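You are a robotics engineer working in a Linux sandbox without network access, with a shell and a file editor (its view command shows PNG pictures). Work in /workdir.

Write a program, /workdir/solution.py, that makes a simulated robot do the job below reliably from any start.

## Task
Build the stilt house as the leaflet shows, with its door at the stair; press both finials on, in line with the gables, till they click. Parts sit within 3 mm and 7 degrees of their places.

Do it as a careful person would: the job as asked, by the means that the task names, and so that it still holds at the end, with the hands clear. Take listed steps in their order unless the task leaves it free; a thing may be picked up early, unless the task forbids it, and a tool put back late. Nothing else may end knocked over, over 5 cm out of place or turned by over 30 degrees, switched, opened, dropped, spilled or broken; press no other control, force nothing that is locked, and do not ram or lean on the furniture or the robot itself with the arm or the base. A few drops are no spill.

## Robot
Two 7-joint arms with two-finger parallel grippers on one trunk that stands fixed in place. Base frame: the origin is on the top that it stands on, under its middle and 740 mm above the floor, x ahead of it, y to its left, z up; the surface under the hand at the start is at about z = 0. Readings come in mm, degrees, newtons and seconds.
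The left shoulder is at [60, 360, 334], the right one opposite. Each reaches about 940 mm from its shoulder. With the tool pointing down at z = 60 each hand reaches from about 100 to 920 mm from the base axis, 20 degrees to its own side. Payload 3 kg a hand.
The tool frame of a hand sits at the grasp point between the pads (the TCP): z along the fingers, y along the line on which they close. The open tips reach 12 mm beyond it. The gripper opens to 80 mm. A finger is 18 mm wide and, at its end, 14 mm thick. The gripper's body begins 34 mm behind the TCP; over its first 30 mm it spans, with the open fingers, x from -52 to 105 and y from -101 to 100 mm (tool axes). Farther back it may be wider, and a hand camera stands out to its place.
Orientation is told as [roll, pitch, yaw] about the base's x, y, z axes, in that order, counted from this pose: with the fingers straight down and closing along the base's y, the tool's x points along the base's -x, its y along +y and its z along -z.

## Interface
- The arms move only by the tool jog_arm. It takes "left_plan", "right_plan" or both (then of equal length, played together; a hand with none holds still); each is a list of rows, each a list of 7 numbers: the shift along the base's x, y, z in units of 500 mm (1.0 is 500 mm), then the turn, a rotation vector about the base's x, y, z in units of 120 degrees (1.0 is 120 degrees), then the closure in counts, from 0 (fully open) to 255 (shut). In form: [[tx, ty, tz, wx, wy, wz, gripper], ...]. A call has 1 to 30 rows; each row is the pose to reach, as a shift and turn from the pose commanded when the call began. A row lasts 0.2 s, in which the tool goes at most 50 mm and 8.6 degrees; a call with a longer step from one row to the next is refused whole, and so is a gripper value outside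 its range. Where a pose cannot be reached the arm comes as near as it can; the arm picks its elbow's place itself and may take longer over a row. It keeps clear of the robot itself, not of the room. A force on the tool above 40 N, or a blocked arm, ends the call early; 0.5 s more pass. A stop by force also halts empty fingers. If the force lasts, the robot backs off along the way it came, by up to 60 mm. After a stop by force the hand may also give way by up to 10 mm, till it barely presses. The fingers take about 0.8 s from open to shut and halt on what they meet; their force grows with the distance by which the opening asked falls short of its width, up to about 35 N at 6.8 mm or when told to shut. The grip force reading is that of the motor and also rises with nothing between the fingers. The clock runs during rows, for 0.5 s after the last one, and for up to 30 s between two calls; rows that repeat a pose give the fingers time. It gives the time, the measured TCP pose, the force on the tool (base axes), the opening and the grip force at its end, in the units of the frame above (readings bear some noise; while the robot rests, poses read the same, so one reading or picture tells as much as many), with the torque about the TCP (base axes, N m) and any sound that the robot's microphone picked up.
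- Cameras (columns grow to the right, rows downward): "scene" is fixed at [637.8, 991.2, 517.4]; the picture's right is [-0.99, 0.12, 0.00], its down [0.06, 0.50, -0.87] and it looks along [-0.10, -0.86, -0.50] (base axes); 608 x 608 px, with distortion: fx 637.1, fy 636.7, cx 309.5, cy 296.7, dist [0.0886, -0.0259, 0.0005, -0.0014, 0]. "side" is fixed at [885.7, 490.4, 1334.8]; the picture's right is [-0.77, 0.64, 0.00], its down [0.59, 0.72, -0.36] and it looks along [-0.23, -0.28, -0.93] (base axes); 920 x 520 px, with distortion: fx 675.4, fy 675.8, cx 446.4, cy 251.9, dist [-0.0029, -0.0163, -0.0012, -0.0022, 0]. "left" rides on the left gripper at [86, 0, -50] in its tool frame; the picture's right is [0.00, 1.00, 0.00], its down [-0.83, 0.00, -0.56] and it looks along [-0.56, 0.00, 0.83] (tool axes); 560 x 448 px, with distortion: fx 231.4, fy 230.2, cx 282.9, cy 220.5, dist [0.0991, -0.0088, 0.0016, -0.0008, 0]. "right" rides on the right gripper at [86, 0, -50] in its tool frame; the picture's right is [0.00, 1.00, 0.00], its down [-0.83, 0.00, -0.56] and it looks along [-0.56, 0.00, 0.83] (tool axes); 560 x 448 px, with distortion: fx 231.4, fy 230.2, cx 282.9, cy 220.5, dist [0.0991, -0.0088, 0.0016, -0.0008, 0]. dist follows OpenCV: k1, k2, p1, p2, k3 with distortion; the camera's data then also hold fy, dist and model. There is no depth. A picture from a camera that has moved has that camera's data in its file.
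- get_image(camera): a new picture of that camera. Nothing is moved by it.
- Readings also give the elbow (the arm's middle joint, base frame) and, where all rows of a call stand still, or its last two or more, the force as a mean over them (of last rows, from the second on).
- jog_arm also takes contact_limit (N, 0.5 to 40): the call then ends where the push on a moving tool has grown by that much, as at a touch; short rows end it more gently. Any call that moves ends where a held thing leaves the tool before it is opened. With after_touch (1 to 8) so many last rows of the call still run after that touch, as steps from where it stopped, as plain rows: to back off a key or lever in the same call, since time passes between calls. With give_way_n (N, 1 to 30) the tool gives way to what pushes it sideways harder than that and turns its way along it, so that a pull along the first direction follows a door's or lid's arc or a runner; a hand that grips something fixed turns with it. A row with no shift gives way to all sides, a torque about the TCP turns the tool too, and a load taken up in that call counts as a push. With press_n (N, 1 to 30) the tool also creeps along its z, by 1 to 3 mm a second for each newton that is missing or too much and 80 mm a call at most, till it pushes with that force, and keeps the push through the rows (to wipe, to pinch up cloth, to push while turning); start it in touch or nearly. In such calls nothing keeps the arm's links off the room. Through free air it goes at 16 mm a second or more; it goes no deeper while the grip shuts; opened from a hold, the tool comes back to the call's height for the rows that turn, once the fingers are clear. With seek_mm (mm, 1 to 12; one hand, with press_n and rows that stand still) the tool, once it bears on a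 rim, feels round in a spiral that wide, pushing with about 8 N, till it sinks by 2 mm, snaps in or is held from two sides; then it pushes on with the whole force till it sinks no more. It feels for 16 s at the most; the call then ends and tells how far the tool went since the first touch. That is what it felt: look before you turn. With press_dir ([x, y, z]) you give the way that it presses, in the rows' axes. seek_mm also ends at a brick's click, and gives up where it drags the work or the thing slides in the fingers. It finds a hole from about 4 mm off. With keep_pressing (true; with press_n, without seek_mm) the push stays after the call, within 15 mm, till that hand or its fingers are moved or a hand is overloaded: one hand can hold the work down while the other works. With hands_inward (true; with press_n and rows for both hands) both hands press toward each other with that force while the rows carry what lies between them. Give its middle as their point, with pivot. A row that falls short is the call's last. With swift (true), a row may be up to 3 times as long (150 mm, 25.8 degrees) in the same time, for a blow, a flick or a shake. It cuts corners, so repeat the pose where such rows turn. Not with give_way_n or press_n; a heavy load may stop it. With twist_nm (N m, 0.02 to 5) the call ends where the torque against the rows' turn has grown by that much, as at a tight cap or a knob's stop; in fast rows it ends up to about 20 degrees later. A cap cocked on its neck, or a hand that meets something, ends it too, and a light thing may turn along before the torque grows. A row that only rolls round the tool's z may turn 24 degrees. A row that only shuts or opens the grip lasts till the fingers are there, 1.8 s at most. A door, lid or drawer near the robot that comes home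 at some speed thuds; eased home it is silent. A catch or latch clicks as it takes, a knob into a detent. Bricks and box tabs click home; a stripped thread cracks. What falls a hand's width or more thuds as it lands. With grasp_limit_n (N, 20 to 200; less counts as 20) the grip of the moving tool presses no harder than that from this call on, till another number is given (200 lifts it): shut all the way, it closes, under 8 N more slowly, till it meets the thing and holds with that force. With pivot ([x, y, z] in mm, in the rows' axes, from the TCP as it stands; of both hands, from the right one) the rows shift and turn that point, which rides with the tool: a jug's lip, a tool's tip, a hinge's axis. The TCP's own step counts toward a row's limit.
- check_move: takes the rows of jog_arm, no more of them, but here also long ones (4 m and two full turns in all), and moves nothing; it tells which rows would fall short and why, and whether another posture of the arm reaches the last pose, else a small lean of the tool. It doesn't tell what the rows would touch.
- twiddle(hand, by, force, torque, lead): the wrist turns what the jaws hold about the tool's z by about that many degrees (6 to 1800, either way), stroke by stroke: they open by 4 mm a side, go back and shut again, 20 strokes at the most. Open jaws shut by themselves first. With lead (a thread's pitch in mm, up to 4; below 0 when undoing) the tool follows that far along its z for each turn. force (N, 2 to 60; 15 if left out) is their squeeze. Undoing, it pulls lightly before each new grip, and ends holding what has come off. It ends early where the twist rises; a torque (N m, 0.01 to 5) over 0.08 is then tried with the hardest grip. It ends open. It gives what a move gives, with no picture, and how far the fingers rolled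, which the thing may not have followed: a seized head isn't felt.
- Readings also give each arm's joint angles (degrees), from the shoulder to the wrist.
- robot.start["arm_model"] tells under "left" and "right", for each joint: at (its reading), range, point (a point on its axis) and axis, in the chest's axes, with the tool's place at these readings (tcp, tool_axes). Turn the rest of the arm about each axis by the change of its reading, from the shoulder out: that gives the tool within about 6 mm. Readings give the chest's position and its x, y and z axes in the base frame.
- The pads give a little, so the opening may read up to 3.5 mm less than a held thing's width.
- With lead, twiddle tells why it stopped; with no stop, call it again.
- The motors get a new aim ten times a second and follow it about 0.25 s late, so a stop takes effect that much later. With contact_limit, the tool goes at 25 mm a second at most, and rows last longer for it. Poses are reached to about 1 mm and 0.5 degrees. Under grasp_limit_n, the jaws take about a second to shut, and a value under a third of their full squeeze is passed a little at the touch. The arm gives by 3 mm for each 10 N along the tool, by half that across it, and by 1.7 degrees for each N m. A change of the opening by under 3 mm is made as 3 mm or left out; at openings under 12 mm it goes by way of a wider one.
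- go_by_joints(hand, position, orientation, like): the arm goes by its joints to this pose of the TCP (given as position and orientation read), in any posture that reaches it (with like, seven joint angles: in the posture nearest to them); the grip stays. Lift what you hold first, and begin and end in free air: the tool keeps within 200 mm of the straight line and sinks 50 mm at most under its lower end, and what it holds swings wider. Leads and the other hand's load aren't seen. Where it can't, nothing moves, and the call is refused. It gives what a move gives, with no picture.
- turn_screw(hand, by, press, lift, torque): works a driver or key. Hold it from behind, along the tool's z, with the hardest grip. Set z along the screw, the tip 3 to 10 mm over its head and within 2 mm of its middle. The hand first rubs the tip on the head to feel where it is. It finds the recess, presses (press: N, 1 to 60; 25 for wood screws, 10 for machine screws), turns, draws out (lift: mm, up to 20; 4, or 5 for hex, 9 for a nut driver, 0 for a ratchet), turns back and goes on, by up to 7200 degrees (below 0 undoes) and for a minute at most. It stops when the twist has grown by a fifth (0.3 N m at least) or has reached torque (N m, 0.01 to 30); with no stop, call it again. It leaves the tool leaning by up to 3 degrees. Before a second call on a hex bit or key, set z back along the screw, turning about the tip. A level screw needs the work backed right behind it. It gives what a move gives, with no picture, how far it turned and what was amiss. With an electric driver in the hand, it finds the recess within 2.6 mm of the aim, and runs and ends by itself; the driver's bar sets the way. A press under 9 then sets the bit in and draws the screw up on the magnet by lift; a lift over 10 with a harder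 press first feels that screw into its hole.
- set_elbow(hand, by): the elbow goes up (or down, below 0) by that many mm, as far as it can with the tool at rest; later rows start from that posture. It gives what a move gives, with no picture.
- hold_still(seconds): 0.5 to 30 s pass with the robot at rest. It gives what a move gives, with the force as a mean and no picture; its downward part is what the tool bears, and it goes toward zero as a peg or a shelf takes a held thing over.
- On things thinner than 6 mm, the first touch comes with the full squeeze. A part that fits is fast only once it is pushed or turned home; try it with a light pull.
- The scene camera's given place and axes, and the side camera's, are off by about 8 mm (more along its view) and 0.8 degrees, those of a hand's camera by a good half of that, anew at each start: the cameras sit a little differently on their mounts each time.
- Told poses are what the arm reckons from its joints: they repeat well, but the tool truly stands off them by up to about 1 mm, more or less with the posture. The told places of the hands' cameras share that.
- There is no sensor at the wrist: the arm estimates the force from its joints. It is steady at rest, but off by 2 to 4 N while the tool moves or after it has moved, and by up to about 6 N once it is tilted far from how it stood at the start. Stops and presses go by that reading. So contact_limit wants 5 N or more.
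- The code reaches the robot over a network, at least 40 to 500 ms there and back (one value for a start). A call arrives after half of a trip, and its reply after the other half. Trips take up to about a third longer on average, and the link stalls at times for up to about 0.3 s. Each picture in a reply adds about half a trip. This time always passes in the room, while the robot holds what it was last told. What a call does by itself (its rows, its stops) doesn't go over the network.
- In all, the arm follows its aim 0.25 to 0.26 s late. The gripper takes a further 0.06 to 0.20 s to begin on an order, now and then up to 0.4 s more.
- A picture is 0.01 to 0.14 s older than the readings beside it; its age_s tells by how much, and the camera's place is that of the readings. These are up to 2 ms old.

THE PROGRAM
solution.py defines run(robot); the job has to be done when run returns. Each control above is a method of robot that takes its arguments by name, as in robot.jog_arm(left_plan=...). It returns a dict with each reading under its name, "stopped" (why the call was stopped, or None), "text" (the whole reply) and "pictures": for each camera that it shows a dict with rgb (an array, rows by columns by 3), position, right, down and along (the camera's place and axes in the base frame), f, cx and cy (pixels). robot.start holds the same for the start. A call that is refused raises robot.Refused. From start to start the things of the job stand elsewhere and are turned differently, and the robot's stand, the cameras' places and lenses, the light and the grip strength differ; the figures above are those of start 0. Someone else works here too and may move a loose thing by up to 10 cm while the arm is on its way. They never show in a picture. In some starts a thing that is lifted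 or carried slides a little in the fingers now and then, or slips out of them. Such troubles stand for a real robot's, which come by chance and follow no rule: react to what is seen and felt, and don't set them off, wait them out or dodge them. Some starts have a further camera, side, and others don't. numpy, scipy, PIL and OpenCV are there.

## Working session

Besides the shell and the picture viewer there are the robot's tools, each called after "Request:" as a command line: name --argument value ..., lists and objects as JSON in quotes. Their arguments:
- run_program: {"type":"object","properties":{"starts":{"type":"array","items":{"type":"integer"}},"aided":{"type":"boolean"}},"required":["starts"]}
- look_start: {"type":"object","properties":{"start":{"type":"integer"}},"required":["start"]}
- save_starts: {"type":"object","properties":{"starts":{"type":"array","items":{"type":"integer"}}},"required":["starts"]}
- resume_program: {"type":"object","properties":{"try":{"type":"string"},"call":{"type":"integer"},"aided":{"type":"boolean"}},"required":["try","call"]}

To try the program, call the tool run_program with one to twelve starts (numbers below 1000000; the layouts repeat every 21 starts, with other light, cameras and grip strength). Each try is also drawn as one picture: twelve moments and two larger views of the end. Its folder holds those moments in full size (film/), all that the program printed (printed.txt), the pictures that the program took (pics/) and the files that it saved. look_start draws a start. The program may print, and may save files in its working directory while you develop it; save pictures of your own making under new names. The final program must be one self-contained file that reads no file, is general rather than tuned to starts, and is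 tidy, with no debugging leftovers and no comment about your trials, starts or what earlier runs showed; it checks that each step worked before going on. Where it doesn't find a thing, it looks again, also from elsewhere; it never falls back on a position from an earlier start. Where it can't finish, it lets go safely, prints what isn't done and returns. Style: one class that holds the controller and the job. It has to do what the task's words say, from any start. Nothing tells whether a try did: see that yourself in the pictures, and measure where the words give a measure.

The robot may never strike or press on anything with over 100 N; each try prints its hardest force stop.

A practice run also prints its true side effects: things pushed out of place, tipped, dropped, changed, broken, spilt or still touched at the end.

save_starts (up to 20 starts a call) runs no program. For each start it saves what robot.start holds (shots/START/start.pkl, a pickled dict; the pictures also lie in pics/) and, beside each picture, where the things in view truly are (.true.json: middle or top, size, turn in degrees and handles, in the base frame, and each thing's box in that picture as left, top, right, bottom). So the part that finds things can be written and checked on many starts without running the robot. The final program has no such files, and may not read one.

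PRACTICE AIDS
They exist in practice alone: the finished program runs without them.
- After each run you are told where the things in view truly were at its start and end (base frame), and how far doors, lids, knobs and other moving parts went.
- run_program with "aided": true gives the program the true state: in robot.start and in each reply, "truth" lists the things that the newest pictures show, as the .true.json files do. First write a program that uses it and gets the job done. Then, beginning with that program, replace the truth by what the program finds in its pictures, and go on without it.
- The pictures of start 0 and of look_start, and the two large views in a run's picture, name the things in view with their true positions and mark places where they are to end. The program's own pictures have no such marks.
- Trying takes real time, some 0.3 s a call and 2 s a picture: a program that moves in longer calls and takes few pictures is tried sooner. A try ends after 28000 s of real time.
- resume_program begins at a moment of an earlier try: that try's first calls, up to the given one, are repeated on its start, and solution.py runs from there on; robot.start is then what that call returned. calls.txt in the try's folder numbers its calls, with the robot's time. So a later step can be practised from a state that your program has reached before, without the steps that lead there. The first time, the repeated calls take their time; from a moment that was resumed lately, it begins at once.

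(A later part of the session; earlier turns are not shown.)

```bash
cd /workdir; cut -c1-420 runs/006_start0/printed.txt
```

```text
{'stopped': None, 'every row is in reach': '', 'pictures': {}}
{'stopped': None, 'left hand would fall short': 'row 9, 10, 11 (row 9: joint 4 at its end (1 is at the shoulder); short by 43.0 mm and 0.0 degrees; no clear posture reaches the last pose from here; it does with the tool turned by [0.0, 30.0, 0.0] degrees about the base axes)', 'pictures': {}}
{'stopped': None, 'every row is in reach': '', 'pictures': {}}
{'stopped': None, 'left hand would fall short': 'row 9, 10, 11, 12 (row 9: the arm is stretched; short by 28.0 mm and 0.0 degrees; no clear posture reaches the last pose from here)', 'pictures': {}}
{'stopped': None, 'left hand would fall short': 'row 7, 8, 9, 10 (row 7: the arm would meet the other arm; short by 11.0 mm and 0.0 degrees; no clear posture reaches the last pose from here)', 'pictures': {}}
left [531.  97. 134.] err [-0.3 -0.8 -0.1] [0.1 0.  0. ] F [-0.2, 1.6, -1.1] w 79.9 0.0 [20.3, 16.8, 8.8, 129.5, -4.6, 34.1, 32.5] 6.7
left [556.05 102.38 136.75] err [ 0.45 -0.08  0.25] [-0.06 -0.21 -0.13] F [0.2, 0.6, 0.7] w 79.9 0.1 [12.6, 21.9, 16.9, 119.9, -19.5, 46.9, -37.1] 10.6
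left [542.68  91.79 135.9 ] err [ 0.12 -0.59  0.6 ] [ 0.16 -0.16 -0.27] F [0.0, -0.1, -1.1] w 79.9 0.0 [9.7, 17.3, 19.4, 131.6, -50.7, 26.8, -87.8] 14.4
left [549.06 142.05 127.72] err [ 0.44 -0.15 -0.12] [-0.02  0.1  -0.02] F [-0.2, 0.8, 0.3] w 79.9 0.1 [-4.3, 17.6, 26.4, 134.2, 2.2, 24.9, -61.4] 18.4
left [500. 480. 200.] err [ 0.3  0.3 -0.2] [-0.01  0.22  0.  ] F [-0.1, 0.1, 0.0] w 79.9 0.1 [-25.2, -3.4, 10.1, 144.5, 0.9, 39.1, -75.9] 21.8
left [500. 480. 200.] err [ 0.4  0.2 -0.2] [0.12 0.19 0.  ] F [0.0, 0.2, 0.2] w 79.9 0.0 [-25.2, -3.4, 10.1, 144.5, 0.8, 39.1, -75.8] 23.0
left [500. 480. 200.] err [ 0.4  0.2 -0.3] [0.12 0.19 0.  ] F [0.0, 0.2, 0.2] w 59.9 0.1 [-25.2, -3.4, 10.1, 144.5, 0.8, 39.0, -75.8] 25.3
left [500. 480. 200.] err [ 0.4  0.2 -0.3] [0.12 0.19 0.  ] F [0.0, 0.2, 0.1] w 40.0 0.0 [-25.2, -3.4, 10.1, 144.5, 0.8, 39.0, -75.8] 27.5
left [500. 480. 200.] err [ 0.4  0.2 -0.3] [0.12 0.19 0.  ] F [0.1, 0.2, 0.2] w 20.0 0.1 [-25.2, -3.4, 10.1, 144.5, 0.8, 39.0, -75.8] 29.6
left [500. 480. 200.] err [ 0.4  0.2 -0.4] [0.12 0.19 0.  ] F [0.1, 0.1, 0.2] w 8.1 0.0 [-25.2, -3.4, 10.1, 144.5, 0.8, 39.0, -75.8] 31.7
left [500. 480. 200.] err [ 0.4  0.2 -0.4] [0.12 0.19 0.  ] F [0.0, 0.2, 0.3] w 0.0 27.2 [-25.2, -3.4, 10.1, 144.5, 0.8, 39.0, -75.8] 33.8
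left [500. 480. 200.] err [ 0.4  0.2 -0.5] [0.04 0.14 0.  ] F [0.0, 0.2, 0.3] w 79.5 0.1 [-25.2, -3.4, 10.1, 144.5, 0.8, 39.0, -75.8] 36.2
left [500.3 480.  200. ] err [ 0.1  0.3 -0.5] [0.04 0.14 0.  ] F [0.2, 0.1, 0.3] w 79.5 0.1 [-25.3, -3.4, 10.1, 144.5, 0.8, 39.0, -75.8] 38.0
left [500.6 480.  200. ] err [-0.2  0.3 -0.5] [0.04 0.14 0.  ] F [0.0, 0.0, 0.3] w 79.5 0.0 [-25.2, -3.4, 10.1, 144.5, 0.8, 39.0, -75.8] 39.1
left [500.3 480.  200. ] err [ 0.1  0.2 -0.5] [0.12 0.19 0.  ] F [-0.1, -0.1, 0.3] w 79.5 0.1 [-25.2, -3.4, 10.1, 144.5, 0.8, 39.0, -75.8] 40.2
left [500.3 480.2 200. ] err [ 0.1  0.1 -0.5] [0.12 0.19 0.  ] F [-0.1, 0.0, 0.3] w 79.5 0.1 [-25.2, -3.4, 10.1, 144.5, 0.8, 39.0, -75.8] 41.4
left [500.3 480.  200. ] err [ 0.1  0.3 -0.5] [0.04 0.14 0.  ] F [0.1, -0.1, 0.2] w 79.5 0.1 [-25.3, -3.4, 10.1, 144.5, 0.8, 39.0, -75.8] 42.5
left [500.3 480.  190. ] err [ 0.4  0.5 -0.2] [0.12 0.19 0.  ] F [0.1, 0.0, 0.3] w 79.5 0.1 [-25.2, -2.1, 10.0, 144.8, 0.4, 37.5, -75.6] 43.7
left [500.3 480.  200. ] err [ 0.  -0.5 -0.2] [0.04 0.14 0.  ] F [-1.0, 0.8, -0.6] w 79.5 0.1 [-25.1, -3.5, 10.0, 144.5, 0.8, 39.0, -75.7] 44.8
left [501.3 481.  200. ] err [-0.1 -0.1 -0.4] [0.07 0.27 0.  ] F [-0.6, -0.6, -0.1] w 79.5 0.2 [-25.1, -3.2, 9.9, 144.3, 0.7, 39.1, -75.8] 46.0
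[501.2, 480.8, 199.7]
right [531.  97. 134.] err [ 0.9 -0.2 -0.2] [ 0.2  0.2 -0. ] F [0.8, -1.1, -0.6] w 79.9 0.0 [35.5, 33.1, 9.4, 102.5, -6.9, 45.0, 48.4] 53.8
right [556.05  91.62 136.75] err [ 0.25 -0.72 -0.35] [0.03 0.19 0.07] F [-0.7, 0.6, -1.0] w 79.9 0.0 [27.3, 40.6, 20.1, 89.6, -21.3, 61.8, -24.5] 57.6
right [542.68 102.21 135.9 ] err [ 0.52 -0.81  0.  ] [0.03 0.09 0.3 ] F [1.4, 0.3, -0.4] w 79.9 0.0 [24.0, 35.3, 25.2, 103.7, -48.2, 45.2, -81.0] 61.5
right [549.06  51.95 127.72] err [ 0.54 -0.65 -0.62] [-0.21 -0.06  0.08] F [-0.9, 0.2, -1.1] w 79.9 0.1 [13.4, 31.8, 26.4, 113.0, -12.9, 31.5, -34.0] 65.3
left [560.    75.62 308.6 ] err [ 0.2  -0.12 -0.2 ] [0.3  0.06 0.02] F [-0.1, 2.2, 0.8] w 79.5 0.1 [-1.6, 2.4, 21.4, 126.9, 63.9, 52.0, -112.8] 73.4
right [ 592. -245.  190.] err [ 0.4 -0.3 -0.3] [-0.  -0.1 -0.1] F [0.6, 1.4, -1.0] w 27.0 0.0 [3.8, 10.8, 8.4, 127.7, -2.4, 41.5, 13.9] 75.1
right [ 592. -245.  102.] err [ 0.1 -0.9 -0.4] [ 0.   0.  -0.1] F [0.7, 1.0, -0.3] w 27.0 0.1 [4.7, 21.4, 7.1, 128.5, -5.0, 30.3, 15.7] 76.4
right [ 592. -245.   57.] err [ 0.2 -0.2  0.3] [-0.  -0.1 -0.1] F [0.2, 0.2, -1.4] w 27.0 0.1 [5.6, 27.5, 5.9, 127.5, -6.4, 25.1, 16.7] 79.8
right [ 592. -245.   57.] err [-0.1 -0.4  0.2] [ 0.   0.  -0.1] F [0.4, -0.3, -0.4] w 11.8 34.8 [5.6, 27.5, 5.9, 127.5, -6.4, 25.2, 16.7] 81.3
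right [ 592. -245.   77.] err [ 0.2 -0.7 -0.2] [-0.  -0.1 -0.1] F [0.4, 0.1, -2.3] w 11.8 35.3 [5.2, 24.8, 6.4, 128.0, -5.8, 27.4, 16.2] 83.7
right [560. -20. 300.] err [ 0.7 -2.4 -1.5] [ 0.3  0.1 -0.5] F [2.3, -4.6, -3.6] w 11.8 35.1 [17.5, 11.7, 17.5, 109.0, -3.7, 59.7, 36.9] 87.6
STOP None [ 0.7 -2.4 -1.5] ['clock: 87.6', "right joints allow a turn about the tool's z of: [80.0, -250.0]"]
right [560. -20. 300.] err [-0.7  2.3  1.7] [-0.07 -0.21  0.2 ] F [0.0, 0.7, -0.1] w 11.8 34.6 [14.4, 12.0, 21.4, 108.5, -5.2, 60.2, -7.3] 90.3
STOP None [-0.7  2.3  1.7] ['clock: 90.3', "right joints allow a turn about the tool's z of: [130.0, -230.0]"]
right [ 592. -245.   77.] err [-0.2 -1.1 -0.1] [-0.2 -0.2  0.2] F [-0.1, 1.7, 0.2] w 11.8 35.1 [5.2, 24.7, 6.4, 128.1, -6.3, 27.3, 16.4] 96.8
right [ 592. -245.   57.] err [-0.3 -0.9  0.2] [-0.2 -0.2  0.2] F [0.6, -0.1, 0.1] w 11.8 34.6 [5.6, 27.4, 5.9, 127.7, -6.9, 25.0, 16.9] 98.5
right [ 592. -245.   57.] err [ 0.4  0.  -0.6] [-0.2 -0.2  0.2] F [0.5, 0.1, -0.1] w 27.0 0.1 [5.7, 27.7, 5.9, 127.4, -7.0, 25.0, 17.0] 100.8
right [ 613. -110.  190.] err [ 0.9 -0.3 -0.4] [0.1 0.  0.4] F [-0.9, 0.6, -0.5] w 27.0 0.0 [1.2, 21.7, 24.2, 113.7, -11.8, 46.9, -58.4] 105.7
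right [ 613. -110.  102.] err [-0.1  0.4 -0.1] [ 0.1 -0.1  0.4] F [0.4, 0.6, -0.3] w 27.0 0.0 [4.0, 31.0, 20.6, 114.3, -17.3, 37.4, -54.6] 107.0
right [ 613. -110.   57.] err [ 0.  -0.1 -0.8] [ 0.  -0.1  0.4] F [1.4, 0.4, -1.2] w 27.0 0.0 [5.8, 36.5, 18.3, 113.2, -19.9, 33.2, -52.9] 110.4
right [ 613. -110.   57.] err [ 0.  -0.1 -0.5] [ 0.1 -0.1  0.4] F [1.4, 0.2, -1.0] w 5.2 34.3 [5.8, 36.5, 18.3, 113.3, -19.9, 33.2, -52.9] 111.9
right [ 613. -110.   77.] err [-0.3 -0.1 -0.6] [ 0.  -0.1  0.4] F [2.2, 1.6, -1.3] w 5.2 35.3 [5.0, 34.0, 19.4, 113.9, -18.8, 35.0, -53.6] 114.4
right [560. -20. 300.] err [0.3 0.2 0.3] [ 0.  -0.1  0.3] F [2.1, 0.4, -1.9] w 5.2 34.8 [6.6, 12.9, 29.6, 108.6, -7.4, 60.3, -51.1] 117.7
right [560. -20. 300.] err [ 0.4 -0.2 -0.1] [ 0.01 -0.22  0.6 ] F [0.1, -0.2, -1.4] w 5.2 34.8 [12.0, 12.2, 23.6, 108.8, -5.7, 59.9, 7.5] 120.9
right [560. -20. 300.] err [ 0.4 -1.1  0.2] [ 0.8 -0.3  0.6] F [-1.4, -4.2, 0.0] w 5.2 35.3 [14.4, 11.6, 20.8, 109.4, -4.2, 59.1, 36.3] 123.3
right [ 613. -110.   77.] err [ 0.3  0.3 -0.5] [ 0.2 -0.1  0.5] F [0.4, -0.7, 0.2] w 5.2 35.4 [2.8, 34.5, 21.5, 113.7, -20.9, 35.4, -52.5] 129.7
right [ 613. -110.   57.] err [-0.1  0.2 -0.4] [ 0.1 -0.1  0.5] F [0.6, -0.2, 0.8] w 5.2 35.1 [3.7, 36.9, 20.4, 113.1, -22.0, 33.6, -51.7] 131.5
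right [ 613. -110.   57.] err [-0.1  0.2 -0.3] [ 0.1 -0.1  0.5] F [0.5, 0.0, 0.6] w 27.0 0.0 [3.7, 36.9, 20.4, 113.1, -22.0, 33.6, -51.7] 133.0
right [ 448. -110.  190.] err [-0.3 -1.  -0.6] [ 0.2 -0.3  0.4] F [1.2, 0.2, -0.1] w 27.0 0.0 [-0.9, -1.9, 33.8, 144.4, 1.7, 36.8, -58.9] 136.3
right [ 448. -110.  137.] err [-0.2 -0.1 -0.3] [0.1 0.  0.5] F [0.6, 0.4, -0.6] w 27.0 0.3 [-0.5, 7.2, 32.3, 145.0, -7.7, 29.1, -52.2] 137.8
right [ 448. -110.   92.] err [ 0.3  0.1 -0.2] [ 0.2 -0.1  0.5] F [0.3, -0.9, -0.3] w 27.0 0.0 [2.6, 15.0, 27.4, 144.2, -17.3, 23.2, -45.3] 141.3
right [ 448. -110.   92.] err [ 0.1  0.1 -0.2] [0.2 0.1 0.4] F [-0.6, -0.6, 0.6] w 5.2 35.2 [2.5, 15.0, 27.5, 144.2, -17.1, 23.3, -45.4] 142.8
right [ 448. -110.  112.] err [-0.4 -0.1 -0.3] [0.1 0.  0.5] F [1.6, 0.9, 0.0] w 5.2 35.0 [0.9, 11.5, 30.0, 144.8, -13.1, 25.7, -48.3] 145.2
right [560. -20. 300.] err [ 0.6  0.1 -0.1] [0.1 0.  0.5] F [0.8, 0.0, -1.5] w 5.2 34.9 [2.2, 13.6, 34.2, 108.6, -8.7, 60.4, -50.4] 148.5
right [560. -20. 300.] err [ 0.4 -0.6 -0.5] [ 0.15 -0.26  0.3 ] F [0.8, 1.6, -0.6] w 5.2 35.1 [8.3, 12.5, 27.6, 108.9, -6.7, 59.9, 8.4] 151.7
right [560. -20. 300.] err [-8.   4.3  0. ] [ 0.05 -3.1   5.5 ] F [-24.6, -1.8, -0.5] w 5.2 35.0 [11.3, 10.3, 25.3, 112.0, -7.3, 56.3, 34.5] 154.1
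STOP None [-8.   4.3  0. ] ['clock: 154.1', "right joints allow a turn about the tool's z of: [80.0, -270.0]"]
STOP None [ 8.2 -4.8  0. ] ['clock: 158.6', "right joints allow a turn about the tool's z of: [170.0, -150.0]"]
right [ 448. -110.  112.] err [-0.4  1.1  0.1] [-0.01 -0.1   0.41] F [0.2, -0.3, -0.2] w 5.2 34.8 [3.8, 11.7, 27.8, 143.4, -16.6, 28.7, -39.1] 159.9
right [ 448. -110.   92.] err [-1.   0.8  7.6] [-0.  -0.   0.4] F [0.3, 0.2, -0.4] w 5.2 34.9 [4.5, 13.8, 26.6, 143.1, -18.8, 27.3, -37.5] 161.7
STOP stopped in row 1 (right hand): the force on the tool changed by as much as was asked; the commanded pose now lies on the row's line, as far along as the tool got [-1.   0.8  7.6] ['clock: 161.7', "right joints allow a turn about the tool's z of: [170.0, -200.0]", "stopped in row 1 (right hand): the force on the tool changed by as much as was asked; the commanded pose now lies on the row's line, as far along as t
right [ 447.  -109.2   99.6] err [ 1.1  0.  -0.3] [ 0.01  0.1  -0.01] F [-0.1, 2.0, -0.1] w 27.0 0.0 [4.5, 13.9, 26.6, 142.9, -18.8, 27.5, -37.6] 163.1
right [ 558. -152.  190.] err [ 1.2 -1.1  0. ] [-0.4  0.1 -0. ] F [0.6, 1.3, -0.4] w 27.0 0.0 [-3.2, 11.3, 25.9, 128.2, -7.8, 42.1, -61.9] 166.6
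right [ 558. -152.  103.] err [ 0.  -0.1 -0.6] [-0.1 -0.1 -0.1] F [1.1, 0.3, -1.1] w 27.0 0.0 [-0.3, 22.3, 21.8, 129.0, -16.2, 31.1, -55.9] 168.0
right [ 558. -152.   58.] err [ 0.7 -0.5  0.1] [-0.1 -0.1 -0.1] F [-0.9, 1.3, -1.0] w 27.0 0.0 [2.2, 28.5, 18.5, 127.8, -20.2, 26.4, -53.1] 171.4
right [ 558. -152.   58.] err [ 0.1 -0.3  0. ] [-0.1  0.   0. ] F [-3.1, 0.8, -1.3] w 5.2 34.9 [2.1, 28.5, 18.6, 127.8, -20.1, 26.5, -53.2] 173.0
right [ 558. -152.   78.] err [ 1.5 -0.9  0.1] [-0.1 -0.1 -0.1] F [-0.5, 1.7, -2.1] w 5.2 34.9 [1.0, 25.8, 20.0, 128.3, -18.5, 28.4, -54.4] 175.4
right [560. -20. 300.] err [ 1.2 -1.7 -1.3] [ 0.2 -0.1  0.2] F [-2.1, -5.6, -2.9] w 5.2 35.0 [11.4, 12.3, 24.1, 108.9, -5.6, 59.8, 37.6] 180.6
STOP None [ 1.2 -1.7 -1.3] ['clock: 180.6', "right joints allow a turn about the tool's z of: [80.0, -270.0]"]
STOP None [-0.7  1.7  1. ] ['clock: 185.3', "right joints allow a turn about the tool's z of: [180.0, -180.0]"]
right [ 558. -152.   78.] err [0.4 0.2 0.8] [ 0.1 -0.  -0.1] F [0.8, 1.3, -1.1] w 5.2 34.7 [1.3, 25.5, 19.9, 128.6, -18.6, 28.2, -53.6] 186.9
right [ 558. -152.   58.] err [ 1.1 -0.1  8.1] [ 0.   0.1 -0.1] F [-0.5, 0.6, -0.8] w 5.2 34.6 [2.0, 27.4, 18.9, 128.1, -19.8, 27.0, -52.9] 188.8
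STOP stopped in row 1 (right hand): the force on the tool changed by as much as was asked; the commanded pose now lies on the row's line, as far along as the tool got [ 1.1 -0.1  8.1] ['clock: 188.8', "right joints allow a turn about the tool's z of: [230.0, -180.0]", "stopped in row 1 (right hand): the force on the tool changed by as much as was asked; the commanded pose now lies on the row's line, as far along as t
right [ 559.1 -152.1   66.1] err [-0.1  0.  -0.1] [0. 0. 0.] F [-0.3, 0.8, -1.2] w 27.0 0.0 [2.0, 27.4, 18.9, 128.1, -19.8, 27.0, -52.9] 190.1
205.89451551437378
```

```bash
cd /workdir/dev; ls ../runs/006_start0/*.pkl | xargs -n1 basename | tr '\n' ' '; python3 mos.py ../runs/006_start0 ../v/a.png 17 18 19 21 22 23 25 26 28 29 32 35
```

```text
snap_001_cal.pkl snap_002_cal.pkl snap_003_cal.pkl snap_004_cal.pkl snap_005_fing.pkl snap_006_fing.pkl snap_007_fing.pkl snap_008_fing.pkl snap_009_fing.pkl snap_010_fing.pkl snap_011_fing.pkl snap_012_cal.pkl snap_013_cal.pkl snap_014_cal.pkl snap_015_cal.pkl snap_016_pre.pkl snap_017_held.pkl snap_018_show.pkl snap_019_show.pkl snap_020_own.pkl snap_021_pre.pkl snap_022_held.pkl snap_023_show.pkl snap_024_show.pkl snap_025_show.pkl snap_026_own.pkl snap_027_pre.pkl snap_028_held.pkl snap_029_show.pkl snap_030_show.pkl snap_031_show.pkl snap_032_own.pkl snap_033_pre.pkl snap_034_held.pkl snap_035_show.pkl snap_036_own.pkl 
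```

View /workdir/v/a.png

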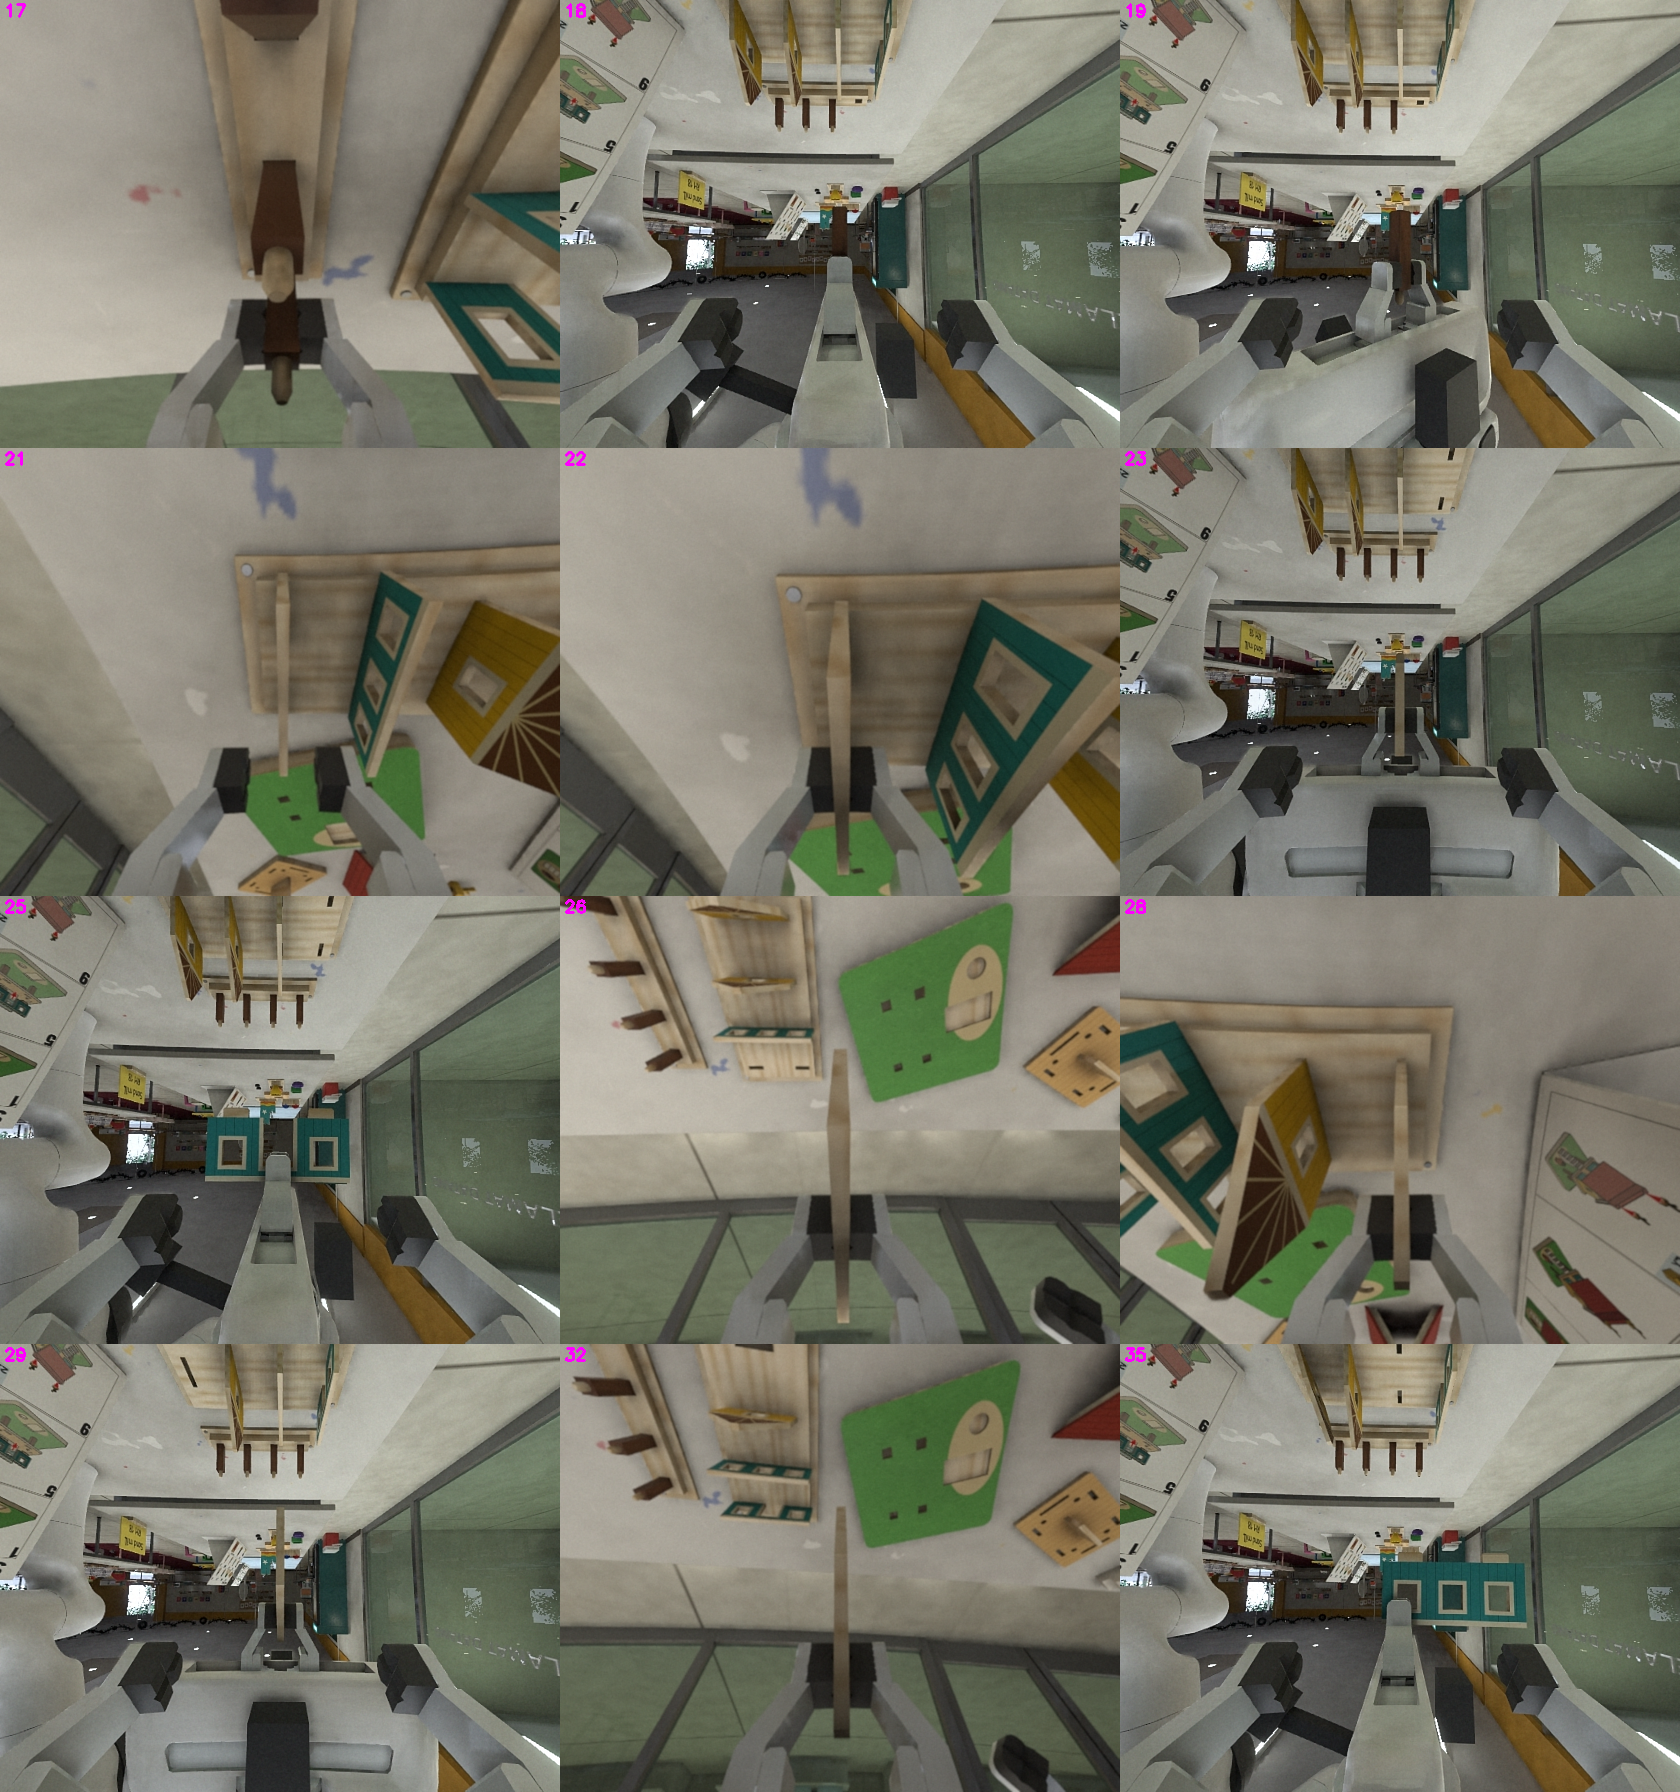

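```bash
cd /workdir/dev; python3 - <<'E'
import re
s=open('meas.py').read()
s=s.replace("PB=dict(w=190,r=12,hx=44,hy=21,cy=22,hw=12.5,sx=0,sy=-54.5,sw=32.5,sl=54.5,jx=47,jy=-62,jr=10,ex=15,ey=-62,ea=53,eb=30)","PB=dict(w=190,r=11.6,hx=44,hy=21,cy=23,hw=12.4,sx=0,sy=-53.5,sw=33,sl=55,jx=47,jy=-62,jr=10.4,ex=15.3,ey=-60.9,ea=53.3,eb=30.5)")
s+='''
def toolT(rd,h): return pose(rd[h+'_position'],rd[h+'_orientation'])@np.diag([-1,1,-1,1.])
def reads(d): return [None]+[pickle.load(open(f,'rb'))['read'] for f in sorted(glob.glob(d+'/snap_*.pkl'))]
'''
open('meas.py','w').write(s)
E
python3 - <<'E'
from meas import *
S=snaps('../runs/006_start0'); RD=reads('../runs/006_start0'); eye={}
for h,idx in(('left',range(1,5)),('right',range(12,16))):
    B=Model(board,PB,pose((557,97,0),(0,0,-162))); V=[S[i] for i in idx]
    e=fit([B],V,np.eye(4),[],[(B,(0,1,5))],True,Rs=(14,12,10,8,6,4,3),perview=0.01,verbose=False)
    eye[h]=fit([B],V,e,[],[(B,(0,1,2,5))],True,Rs=(3,2,2,1.5))
    for i in idx:
        T=np.linalg.inv(toolT(RD[i],h))@camT(S[i]); print(T[:3,3].round(2),Rot.from_matrix(T[:3,:3]).as_euler('xyz',degrees=True).round(2))
pickle.dump(eye,open('eye006.pkl','wb'))
ims=[]
for i,xr,yr,s in[(18,(-40,40),(-20,60),10),(25,(-65,65),(-50,80),6),(30,(-65,65),(-35,95),6),(25,(-130,130),(-160,100),3)]:
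    T=toolT(RD[i],'right')@pose(r=(90,0,0))
    ims.append(ortho(S[i],camT(S[i])@eye['left'],T,xr,yr,s))
ims=[(255*(im/255)**0.7).astype(np.uint8) for im in ims]
mosaic(ims,'../v/a.png',2)
E
```

```text
median resid 0.082 3119

T [ 5.5636e+02  9.6350e+01 -4.9000e-01] [   0.      0.   -162.07]
eye [1.61 0.89 5.75] [-0.305 -0.118 -0.054] dv rms [0.1  0.06 0.09 0.03 0.03 0.03]
[ 86.     0.89 -50.3 ] [-34.18  -0.24  90.06]
[ 87.06  -0.16 -49.77] [-3.429e+01 -7.000e-02  8.984e+01]
[ 86.09  -1.08 -49.62] [-3.432e+01  8.000e-02  8.978e+01]
[ 86.99   0.3  -50.07] [-3.433e+01  2.000e-02  9.011e+01]
median resid 0.117 2813

T [557.83  96.77  -0.56] [   0.      0.   -162.01]
eye [ 1.89 -0.71  0.91] [-0.266 -0.25   0.949] dv rms [0.05 0.13 0.21 0.04 0.03 0.02]
[ 85.38   0.67 -50.  ] [-3.426e+01 -1.000e-02  8.980e+01]
[ 84.98  -0.61 -50.72] [-3.415e+01 -3.000e-02  9.022e+01]
[ 86.18  -1.51 -49.63] [-34.28   0.18  90.19]
[ 84.7   -0.81 -49.84] [-3.413e+01  3.000e-02  9.018e+01]
```

View /workdir/v/a.png

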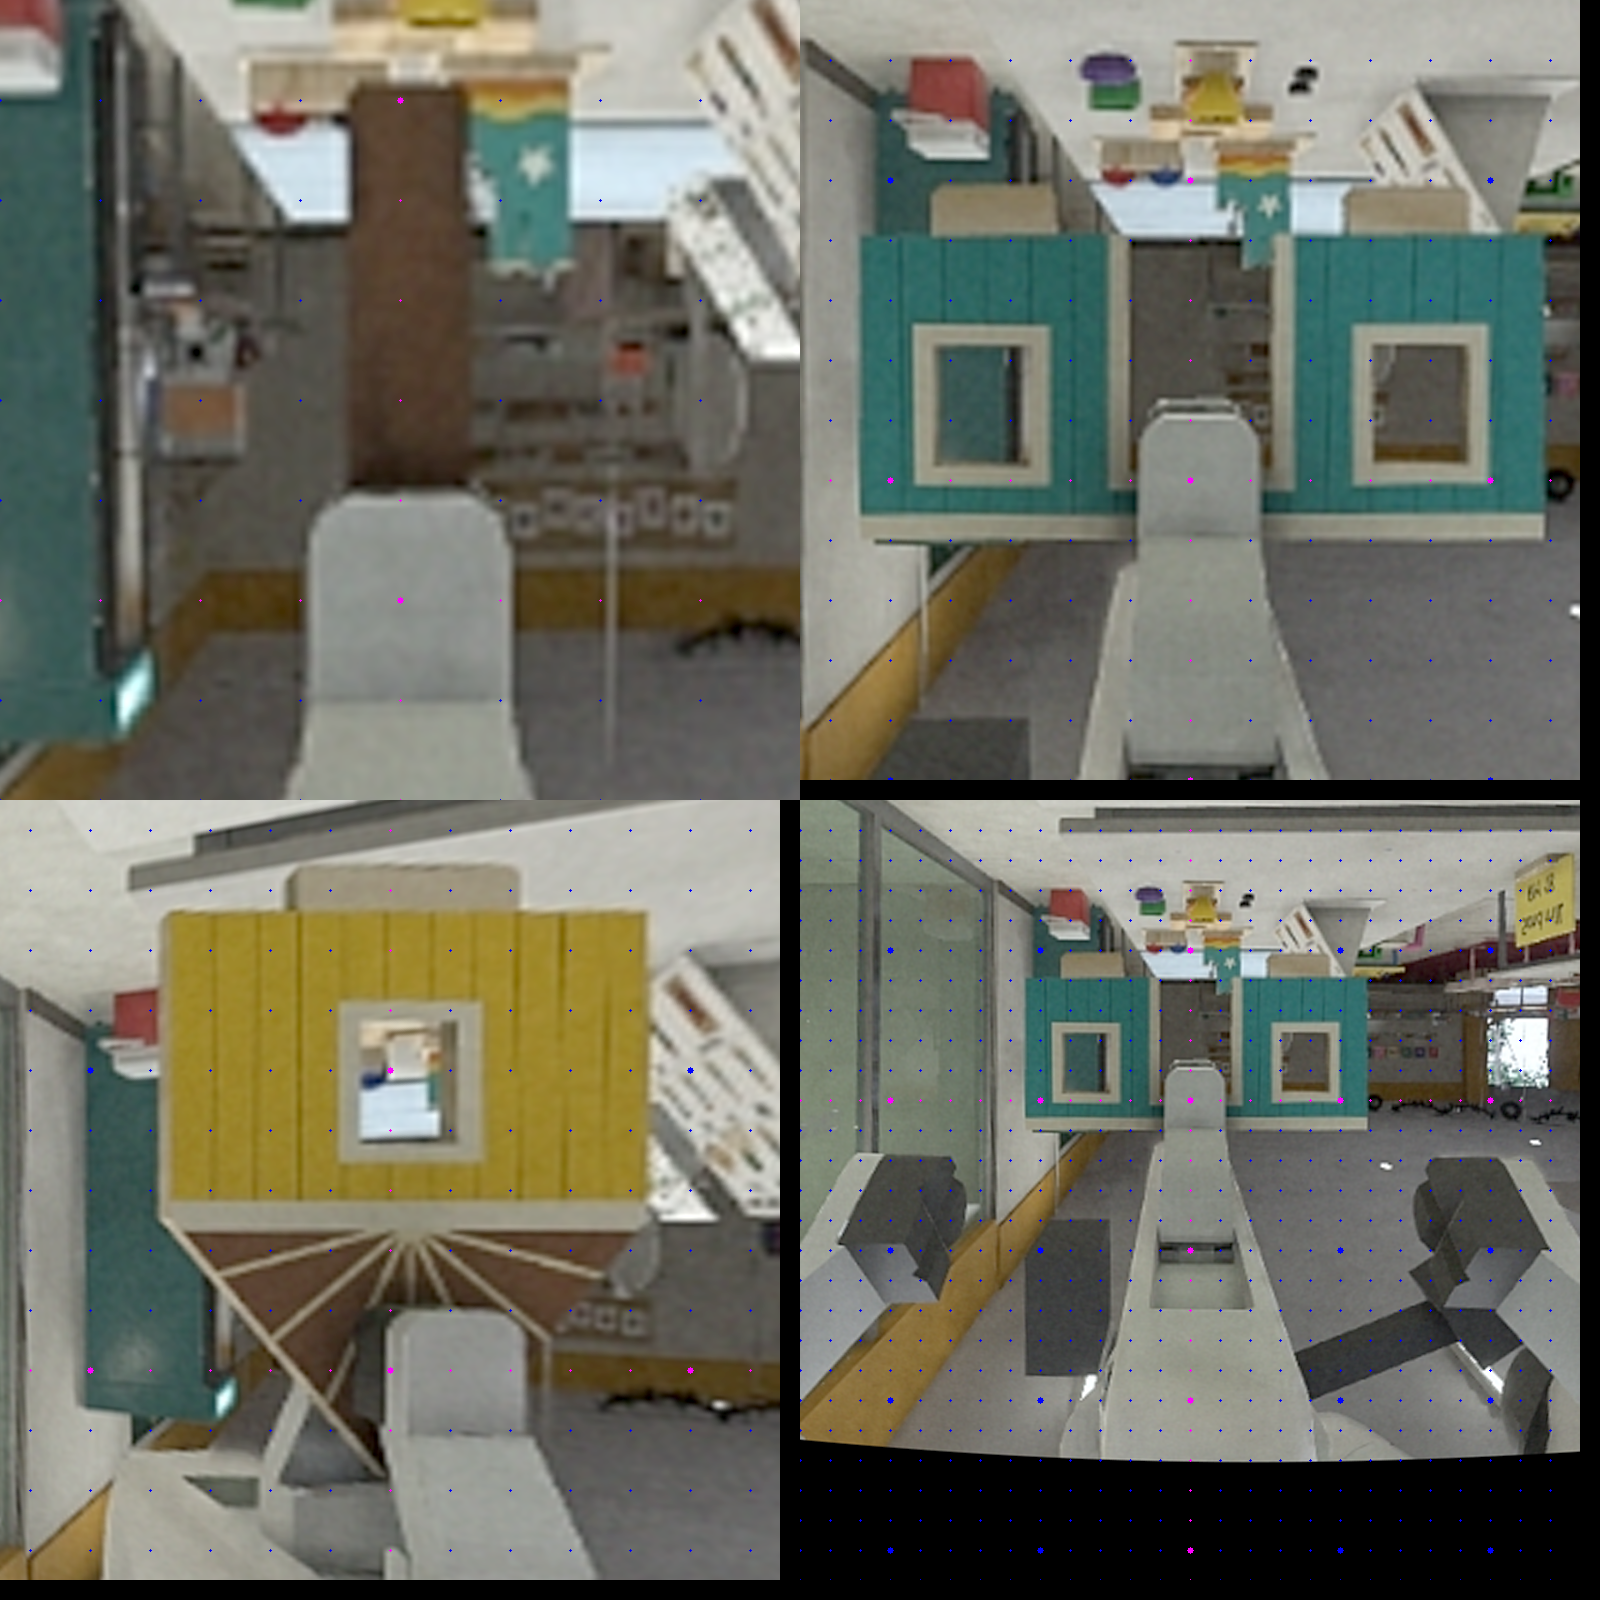

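```bash
cd /workdir/dev; cat >> meas.py <<'E'
YN=np.array([0,1.,0])
def faces(loops): return [(lift(l,s*2.5,1),s*YN) for l in loops for s in(-1,1)]
def wwall(P):
    L=[rect(x*P.wx,P.wz,P.fw,P.fh) for x in(-1,0,1)]+[rect(x*P.wx,P.wz,P.ow,P.oh) for x in(-1,0,1)]+[np.array([[-P.l/2,P.band],[P.l/2,P.band]])]
    return [prism(rect(0,P.h/2,P.l,P.h),-2.5,2.5,1)],faces(L)
PW=dict(l=112,h=50,wx=36,wz=28,fw=22,fh=26,ow=16,oh=20,band=46)
def dwall(P):
    L=[rect(x*P.wx,P.wz,P.fw,P.fh) for x in(-1,1)]+[rect(x*P.wx,P.wz,P.ow,P.oh) for x in(-1,1)]+[np.array([[-P.l/2,P.band],[P.l/2,P.band]]),rect(0,P.dh/2,P.dw,P.dh),rect(0,P.eh/2,P.ew,P.eh)]
    return [prism(rect(0,P.h/2,P.l,P.h),-2.5,2.5,1)],faces(L)
PD=dict(PW,dh=38,dw=24,eh=41,ew=30)
def gable(P):
    L=[rect(0,P.wz,P.fw,P.fh),rect(0,P.wz,P.ow,P.oh),np.array([[-P.l/2,P.band],[P.l/2,P.band]]),np.array([[-P.l/2+3,P.b2],[P.l/2-3,P.b2]])]
    return [prism(np.array([[-P.l/2,0],[P.l/2,0],[P.l/2,P.h],[P.tw,P.H],[-P.tw,P.H],[-P.l/2,P.h]]),-2.5,2.5,1)],faces(L)
PG=dict(l=78,h=50,H=93,tw=3,wz=28,fw=22,fh=26,ow=16,oh=20,band=46,b2=52)
def stilt(P):
    return [prism(rect(0,0,P.a,P.a),P.z0,P.h),lathe([(P.pr,P.h),(P.pr,P.p1),(P.pt,P.p2)])],[]
PT=dict(a=12,h=60,pr=3.5,p1=67,pt=2,p2=71,z0=14)
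def rack(P): return [prism(rect(0,0,P.l0,P.w0),0,P.h0),prism(rect(0,0,P.l1,P.w1),P.h0,P.h1)],[]
E
python3 - <<'E'
from meas import *
S=snaps('../runs/005_start0'); eye=pickle.load(open('eye006.pkl','rb'))['right']
W=Model(wwall,PW,pose((558,-110,16),(0,0,90))); D=Model(dwall,PD,pose((613,-110,16),(0,0,90))); G=[Model(gable,PG,pose((x,-110,16),(0,0,90))) for x in(448,503)]
T=[Model(stilt,PT,pose((x,-245,6))) for x in(448,496,544,592)]
R1=Model(rack,dict(l0=205,w0=46,h0=5,l1=180,w1=26,h1=20),pose((520,-245,0))); R2=Model(rack,dict(l0=220,w0=145,h0=5,l1=195,w1=122,h1=16),pose((530,-110,0)))
M=[W,D,*G,*T,R1,R2]; V=[S[i] for i in range(39,51)]
fit(M,V,eye,[(r,k) for r in(R1,R2) for k in r.P],[(m,(0,1)) for m in M],False,Rs=(6,5,4,3),verbose=False)
fit(M,V,eye,[(m,k) for m in(W,D,G[0],T[1],T[2],R1,R2) for k in m.P],[(m,(0,1,5)) for m in M],False,Rs=(3,3,2,2,1.5,1.5))
ims=[draw(M,S[i],eye,560,0) for i in(39,42,46,48,49,50)]
S=snaps('../runs/005_start0'); eye=pickle.load(open('eye005L.pkl','rb'))
R=Model(roof,dict(PR,bh=82,pr=3,p2=90,ry=47,ry2=40,rh=9,r1=66),pose((447,314.3,0),(0,0,89.4)))
N=Model(finial,dict(PN,h=13,w=4.5,t=5,ang=35.3,cz=17.4,l1=18.8,hr=3.2),pose((426,436,8),(0,0,-115))@pose(r=(0,90,0))@pose((0,0,-17)))
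N2=Model(finial,N.P,pose((316,353,8),(0,0,172))@pose(r=(0,90,0))@pose((0,0,-17)))
V=[S[i] for i in(17,18,19,20,21,33,34,35,36,37,38)]
fit([N,N2,R],V,eye,[(n,k) for n in(N,N2) for k in('b','h','ang','cz','l1','w','t','hr')],[(N,(0,1,2)),(N2,(0,1,2))],False,Rs=(2,2,2,1.5,1.5,1.5))
fit([N,N2,R],V,eye,[(n,k) for n in(N,N2) for k in('b','h','ang','cz','l1','w','t','hr')],[(N,(1,2,3)),(N2,(1,2,3))],False,Rs=(2,2,2,1.5,1.5,1.5))
for i in(36,37,32):
    ims.append(ortho(S[i],camT(S[i])@eye,R.T@pose((66,0,0),(90,0,90)),(-70,70),(-20,100),4))
mosaic(ims,'../v/a.png',3)
E
```

```text
median resid 0.236 23584
l=111.75(0.06), h=49.97(0.03), wx=35.97(0.03), wz=27.66(0.04), fw=22.68(0.05), fh=26.75(0.07), ow=15.96(0.06), oh=19.97(0.13), band=45.39(0.04), l=111.74(0.06), h=50.02(0.04), wx=35.85(0.03), wz=27.93(0.03), fw=22.28(0.04), fh=26.53(0.06), ow=15.80(0.06), oh=20.08(0.09), band=45.64(0.04), dh=39.17(0.14), dw=24.11(0.17), eh=42.13(0.10), ew=30.72(0.12), l=77.62(0.05), h=49.81(0.06), H=92.91(0.10), tw=2.86(0.09), wz=27.43(0.07), fw=24.02(0.13), fh=26.67(0.14), ow=15.81(0.16), oh=20.18(0.18), band=46.85(0.04), b2=52.00(0.04), a=11.75(0.04), h=59.86(0.07), pr=3.33(0.04), p1=68.14(0.21), pt=1.57(0.06), p2=70.98(0.06), z0=11.65(1.83), a=11.73(0.03), h=59.89(0.08), pr=3.29(0.05), p1=67.92(0.25), pt=1.65(0.06), p2=70.92(0.08), z0=11.54(1.83), l0=204.38(0.15), w0=47.81(0.06), h0=3.81(0.06), l1=181.36(0.17), w1=28.27(0.08), h1=17.81(0.07), l0=219.65(0.07), w0=141.18(0.19), h0=4.71(0.06), l1=194.86(0.07), w1=122.14(0.07), h1=15.34(0.07)
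T [ 558.84 -109.15   16.  ] [ 0.    0.   89.65]
T [ 613.83 -109.44   16.  ] [ 0.   0.  89.7]
T [ 448.64 -108.57   16.  ] [ 0.    0.   89.78]
T [ 503.69 -108.97   16.  ] [ 0.    0.   89.79]
T [ 448.18 -243.66    6.  ] [ 0.    0.   -1.62]
T [ 496.35 -243.95    6.  ] [ 0.    0.   -0.29]
T [ 544.55 -244.32    6.  ] [ 0.    0.   -0.41]
T [ 592.64 -244.59    6.  ] [0.   0.   0.61]
T [ 519.56 -245.07    0.  ] [ 0.    0.   -0.15]
T [ 531.04 -110.17    0.  ] [ 0.    0.   -0.32]
eye [ 1.89 -0.71  0.91] [-0.266 -0.25   0.949] dv rms [0.66 0.53 0.38 0.09 0.05 0.09]
median resid 0.1 7715
b=16.03(0.06), h=11.82(0.05), ang=35.54(0.17), cz=17.61(0.06), l1=18.88(0.08), w=4.47(0.04), t=3.96(0.14), hr=3.14(0.22), b=16.08(0.07), h=11.79(0.07), ang=35.52(0.32), cz=17.64(0.11), l1=18.85(0.12), w=4.39(0.07), t=4.00(0.11), hr=3.14(0.07)
T [433.24 451.32   7.86] [115.  90.   0.]
T [332.93 350.87   7.95] [-172.   90.    0.]
eye [1.09 0.93 5.46] [-0.342  0.039 -0.342] dv rms [0.15 0.27 0.15 0.04 0.03 0.03]
median resid 0.096 7519
b=16.01(0.06), h=11.79(0.05), ang=35.58(0.17), cz=17.61(0.06), l1=18.85(0.08), w=4.47(0.04), t=3.95(0.13), hr=3.15(0.23), b=16.04(0.07), h=11.79(0.07), ang=35.64(0.30), cz=17.65(0.11), l1=18.84(0.12), w=4.44(0.06), t=3.97(0.10), hr=3.15(0.06)
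T [433.26 451.29   7.86] [115.1  90.    0. ]
T [332.96 350.98   7.95] [-172.47   90.      0.  ]
eye [1.09 0.93 5.46] [-0.342  0.039 -0.342] dv rms [0.16 0.3  0.15 0.04 0.03 0.04]<sys>:0: UserWarning: Gimbal lock detected. Setting third angle to zero since it is not possible to uniquely determine all angles.
```

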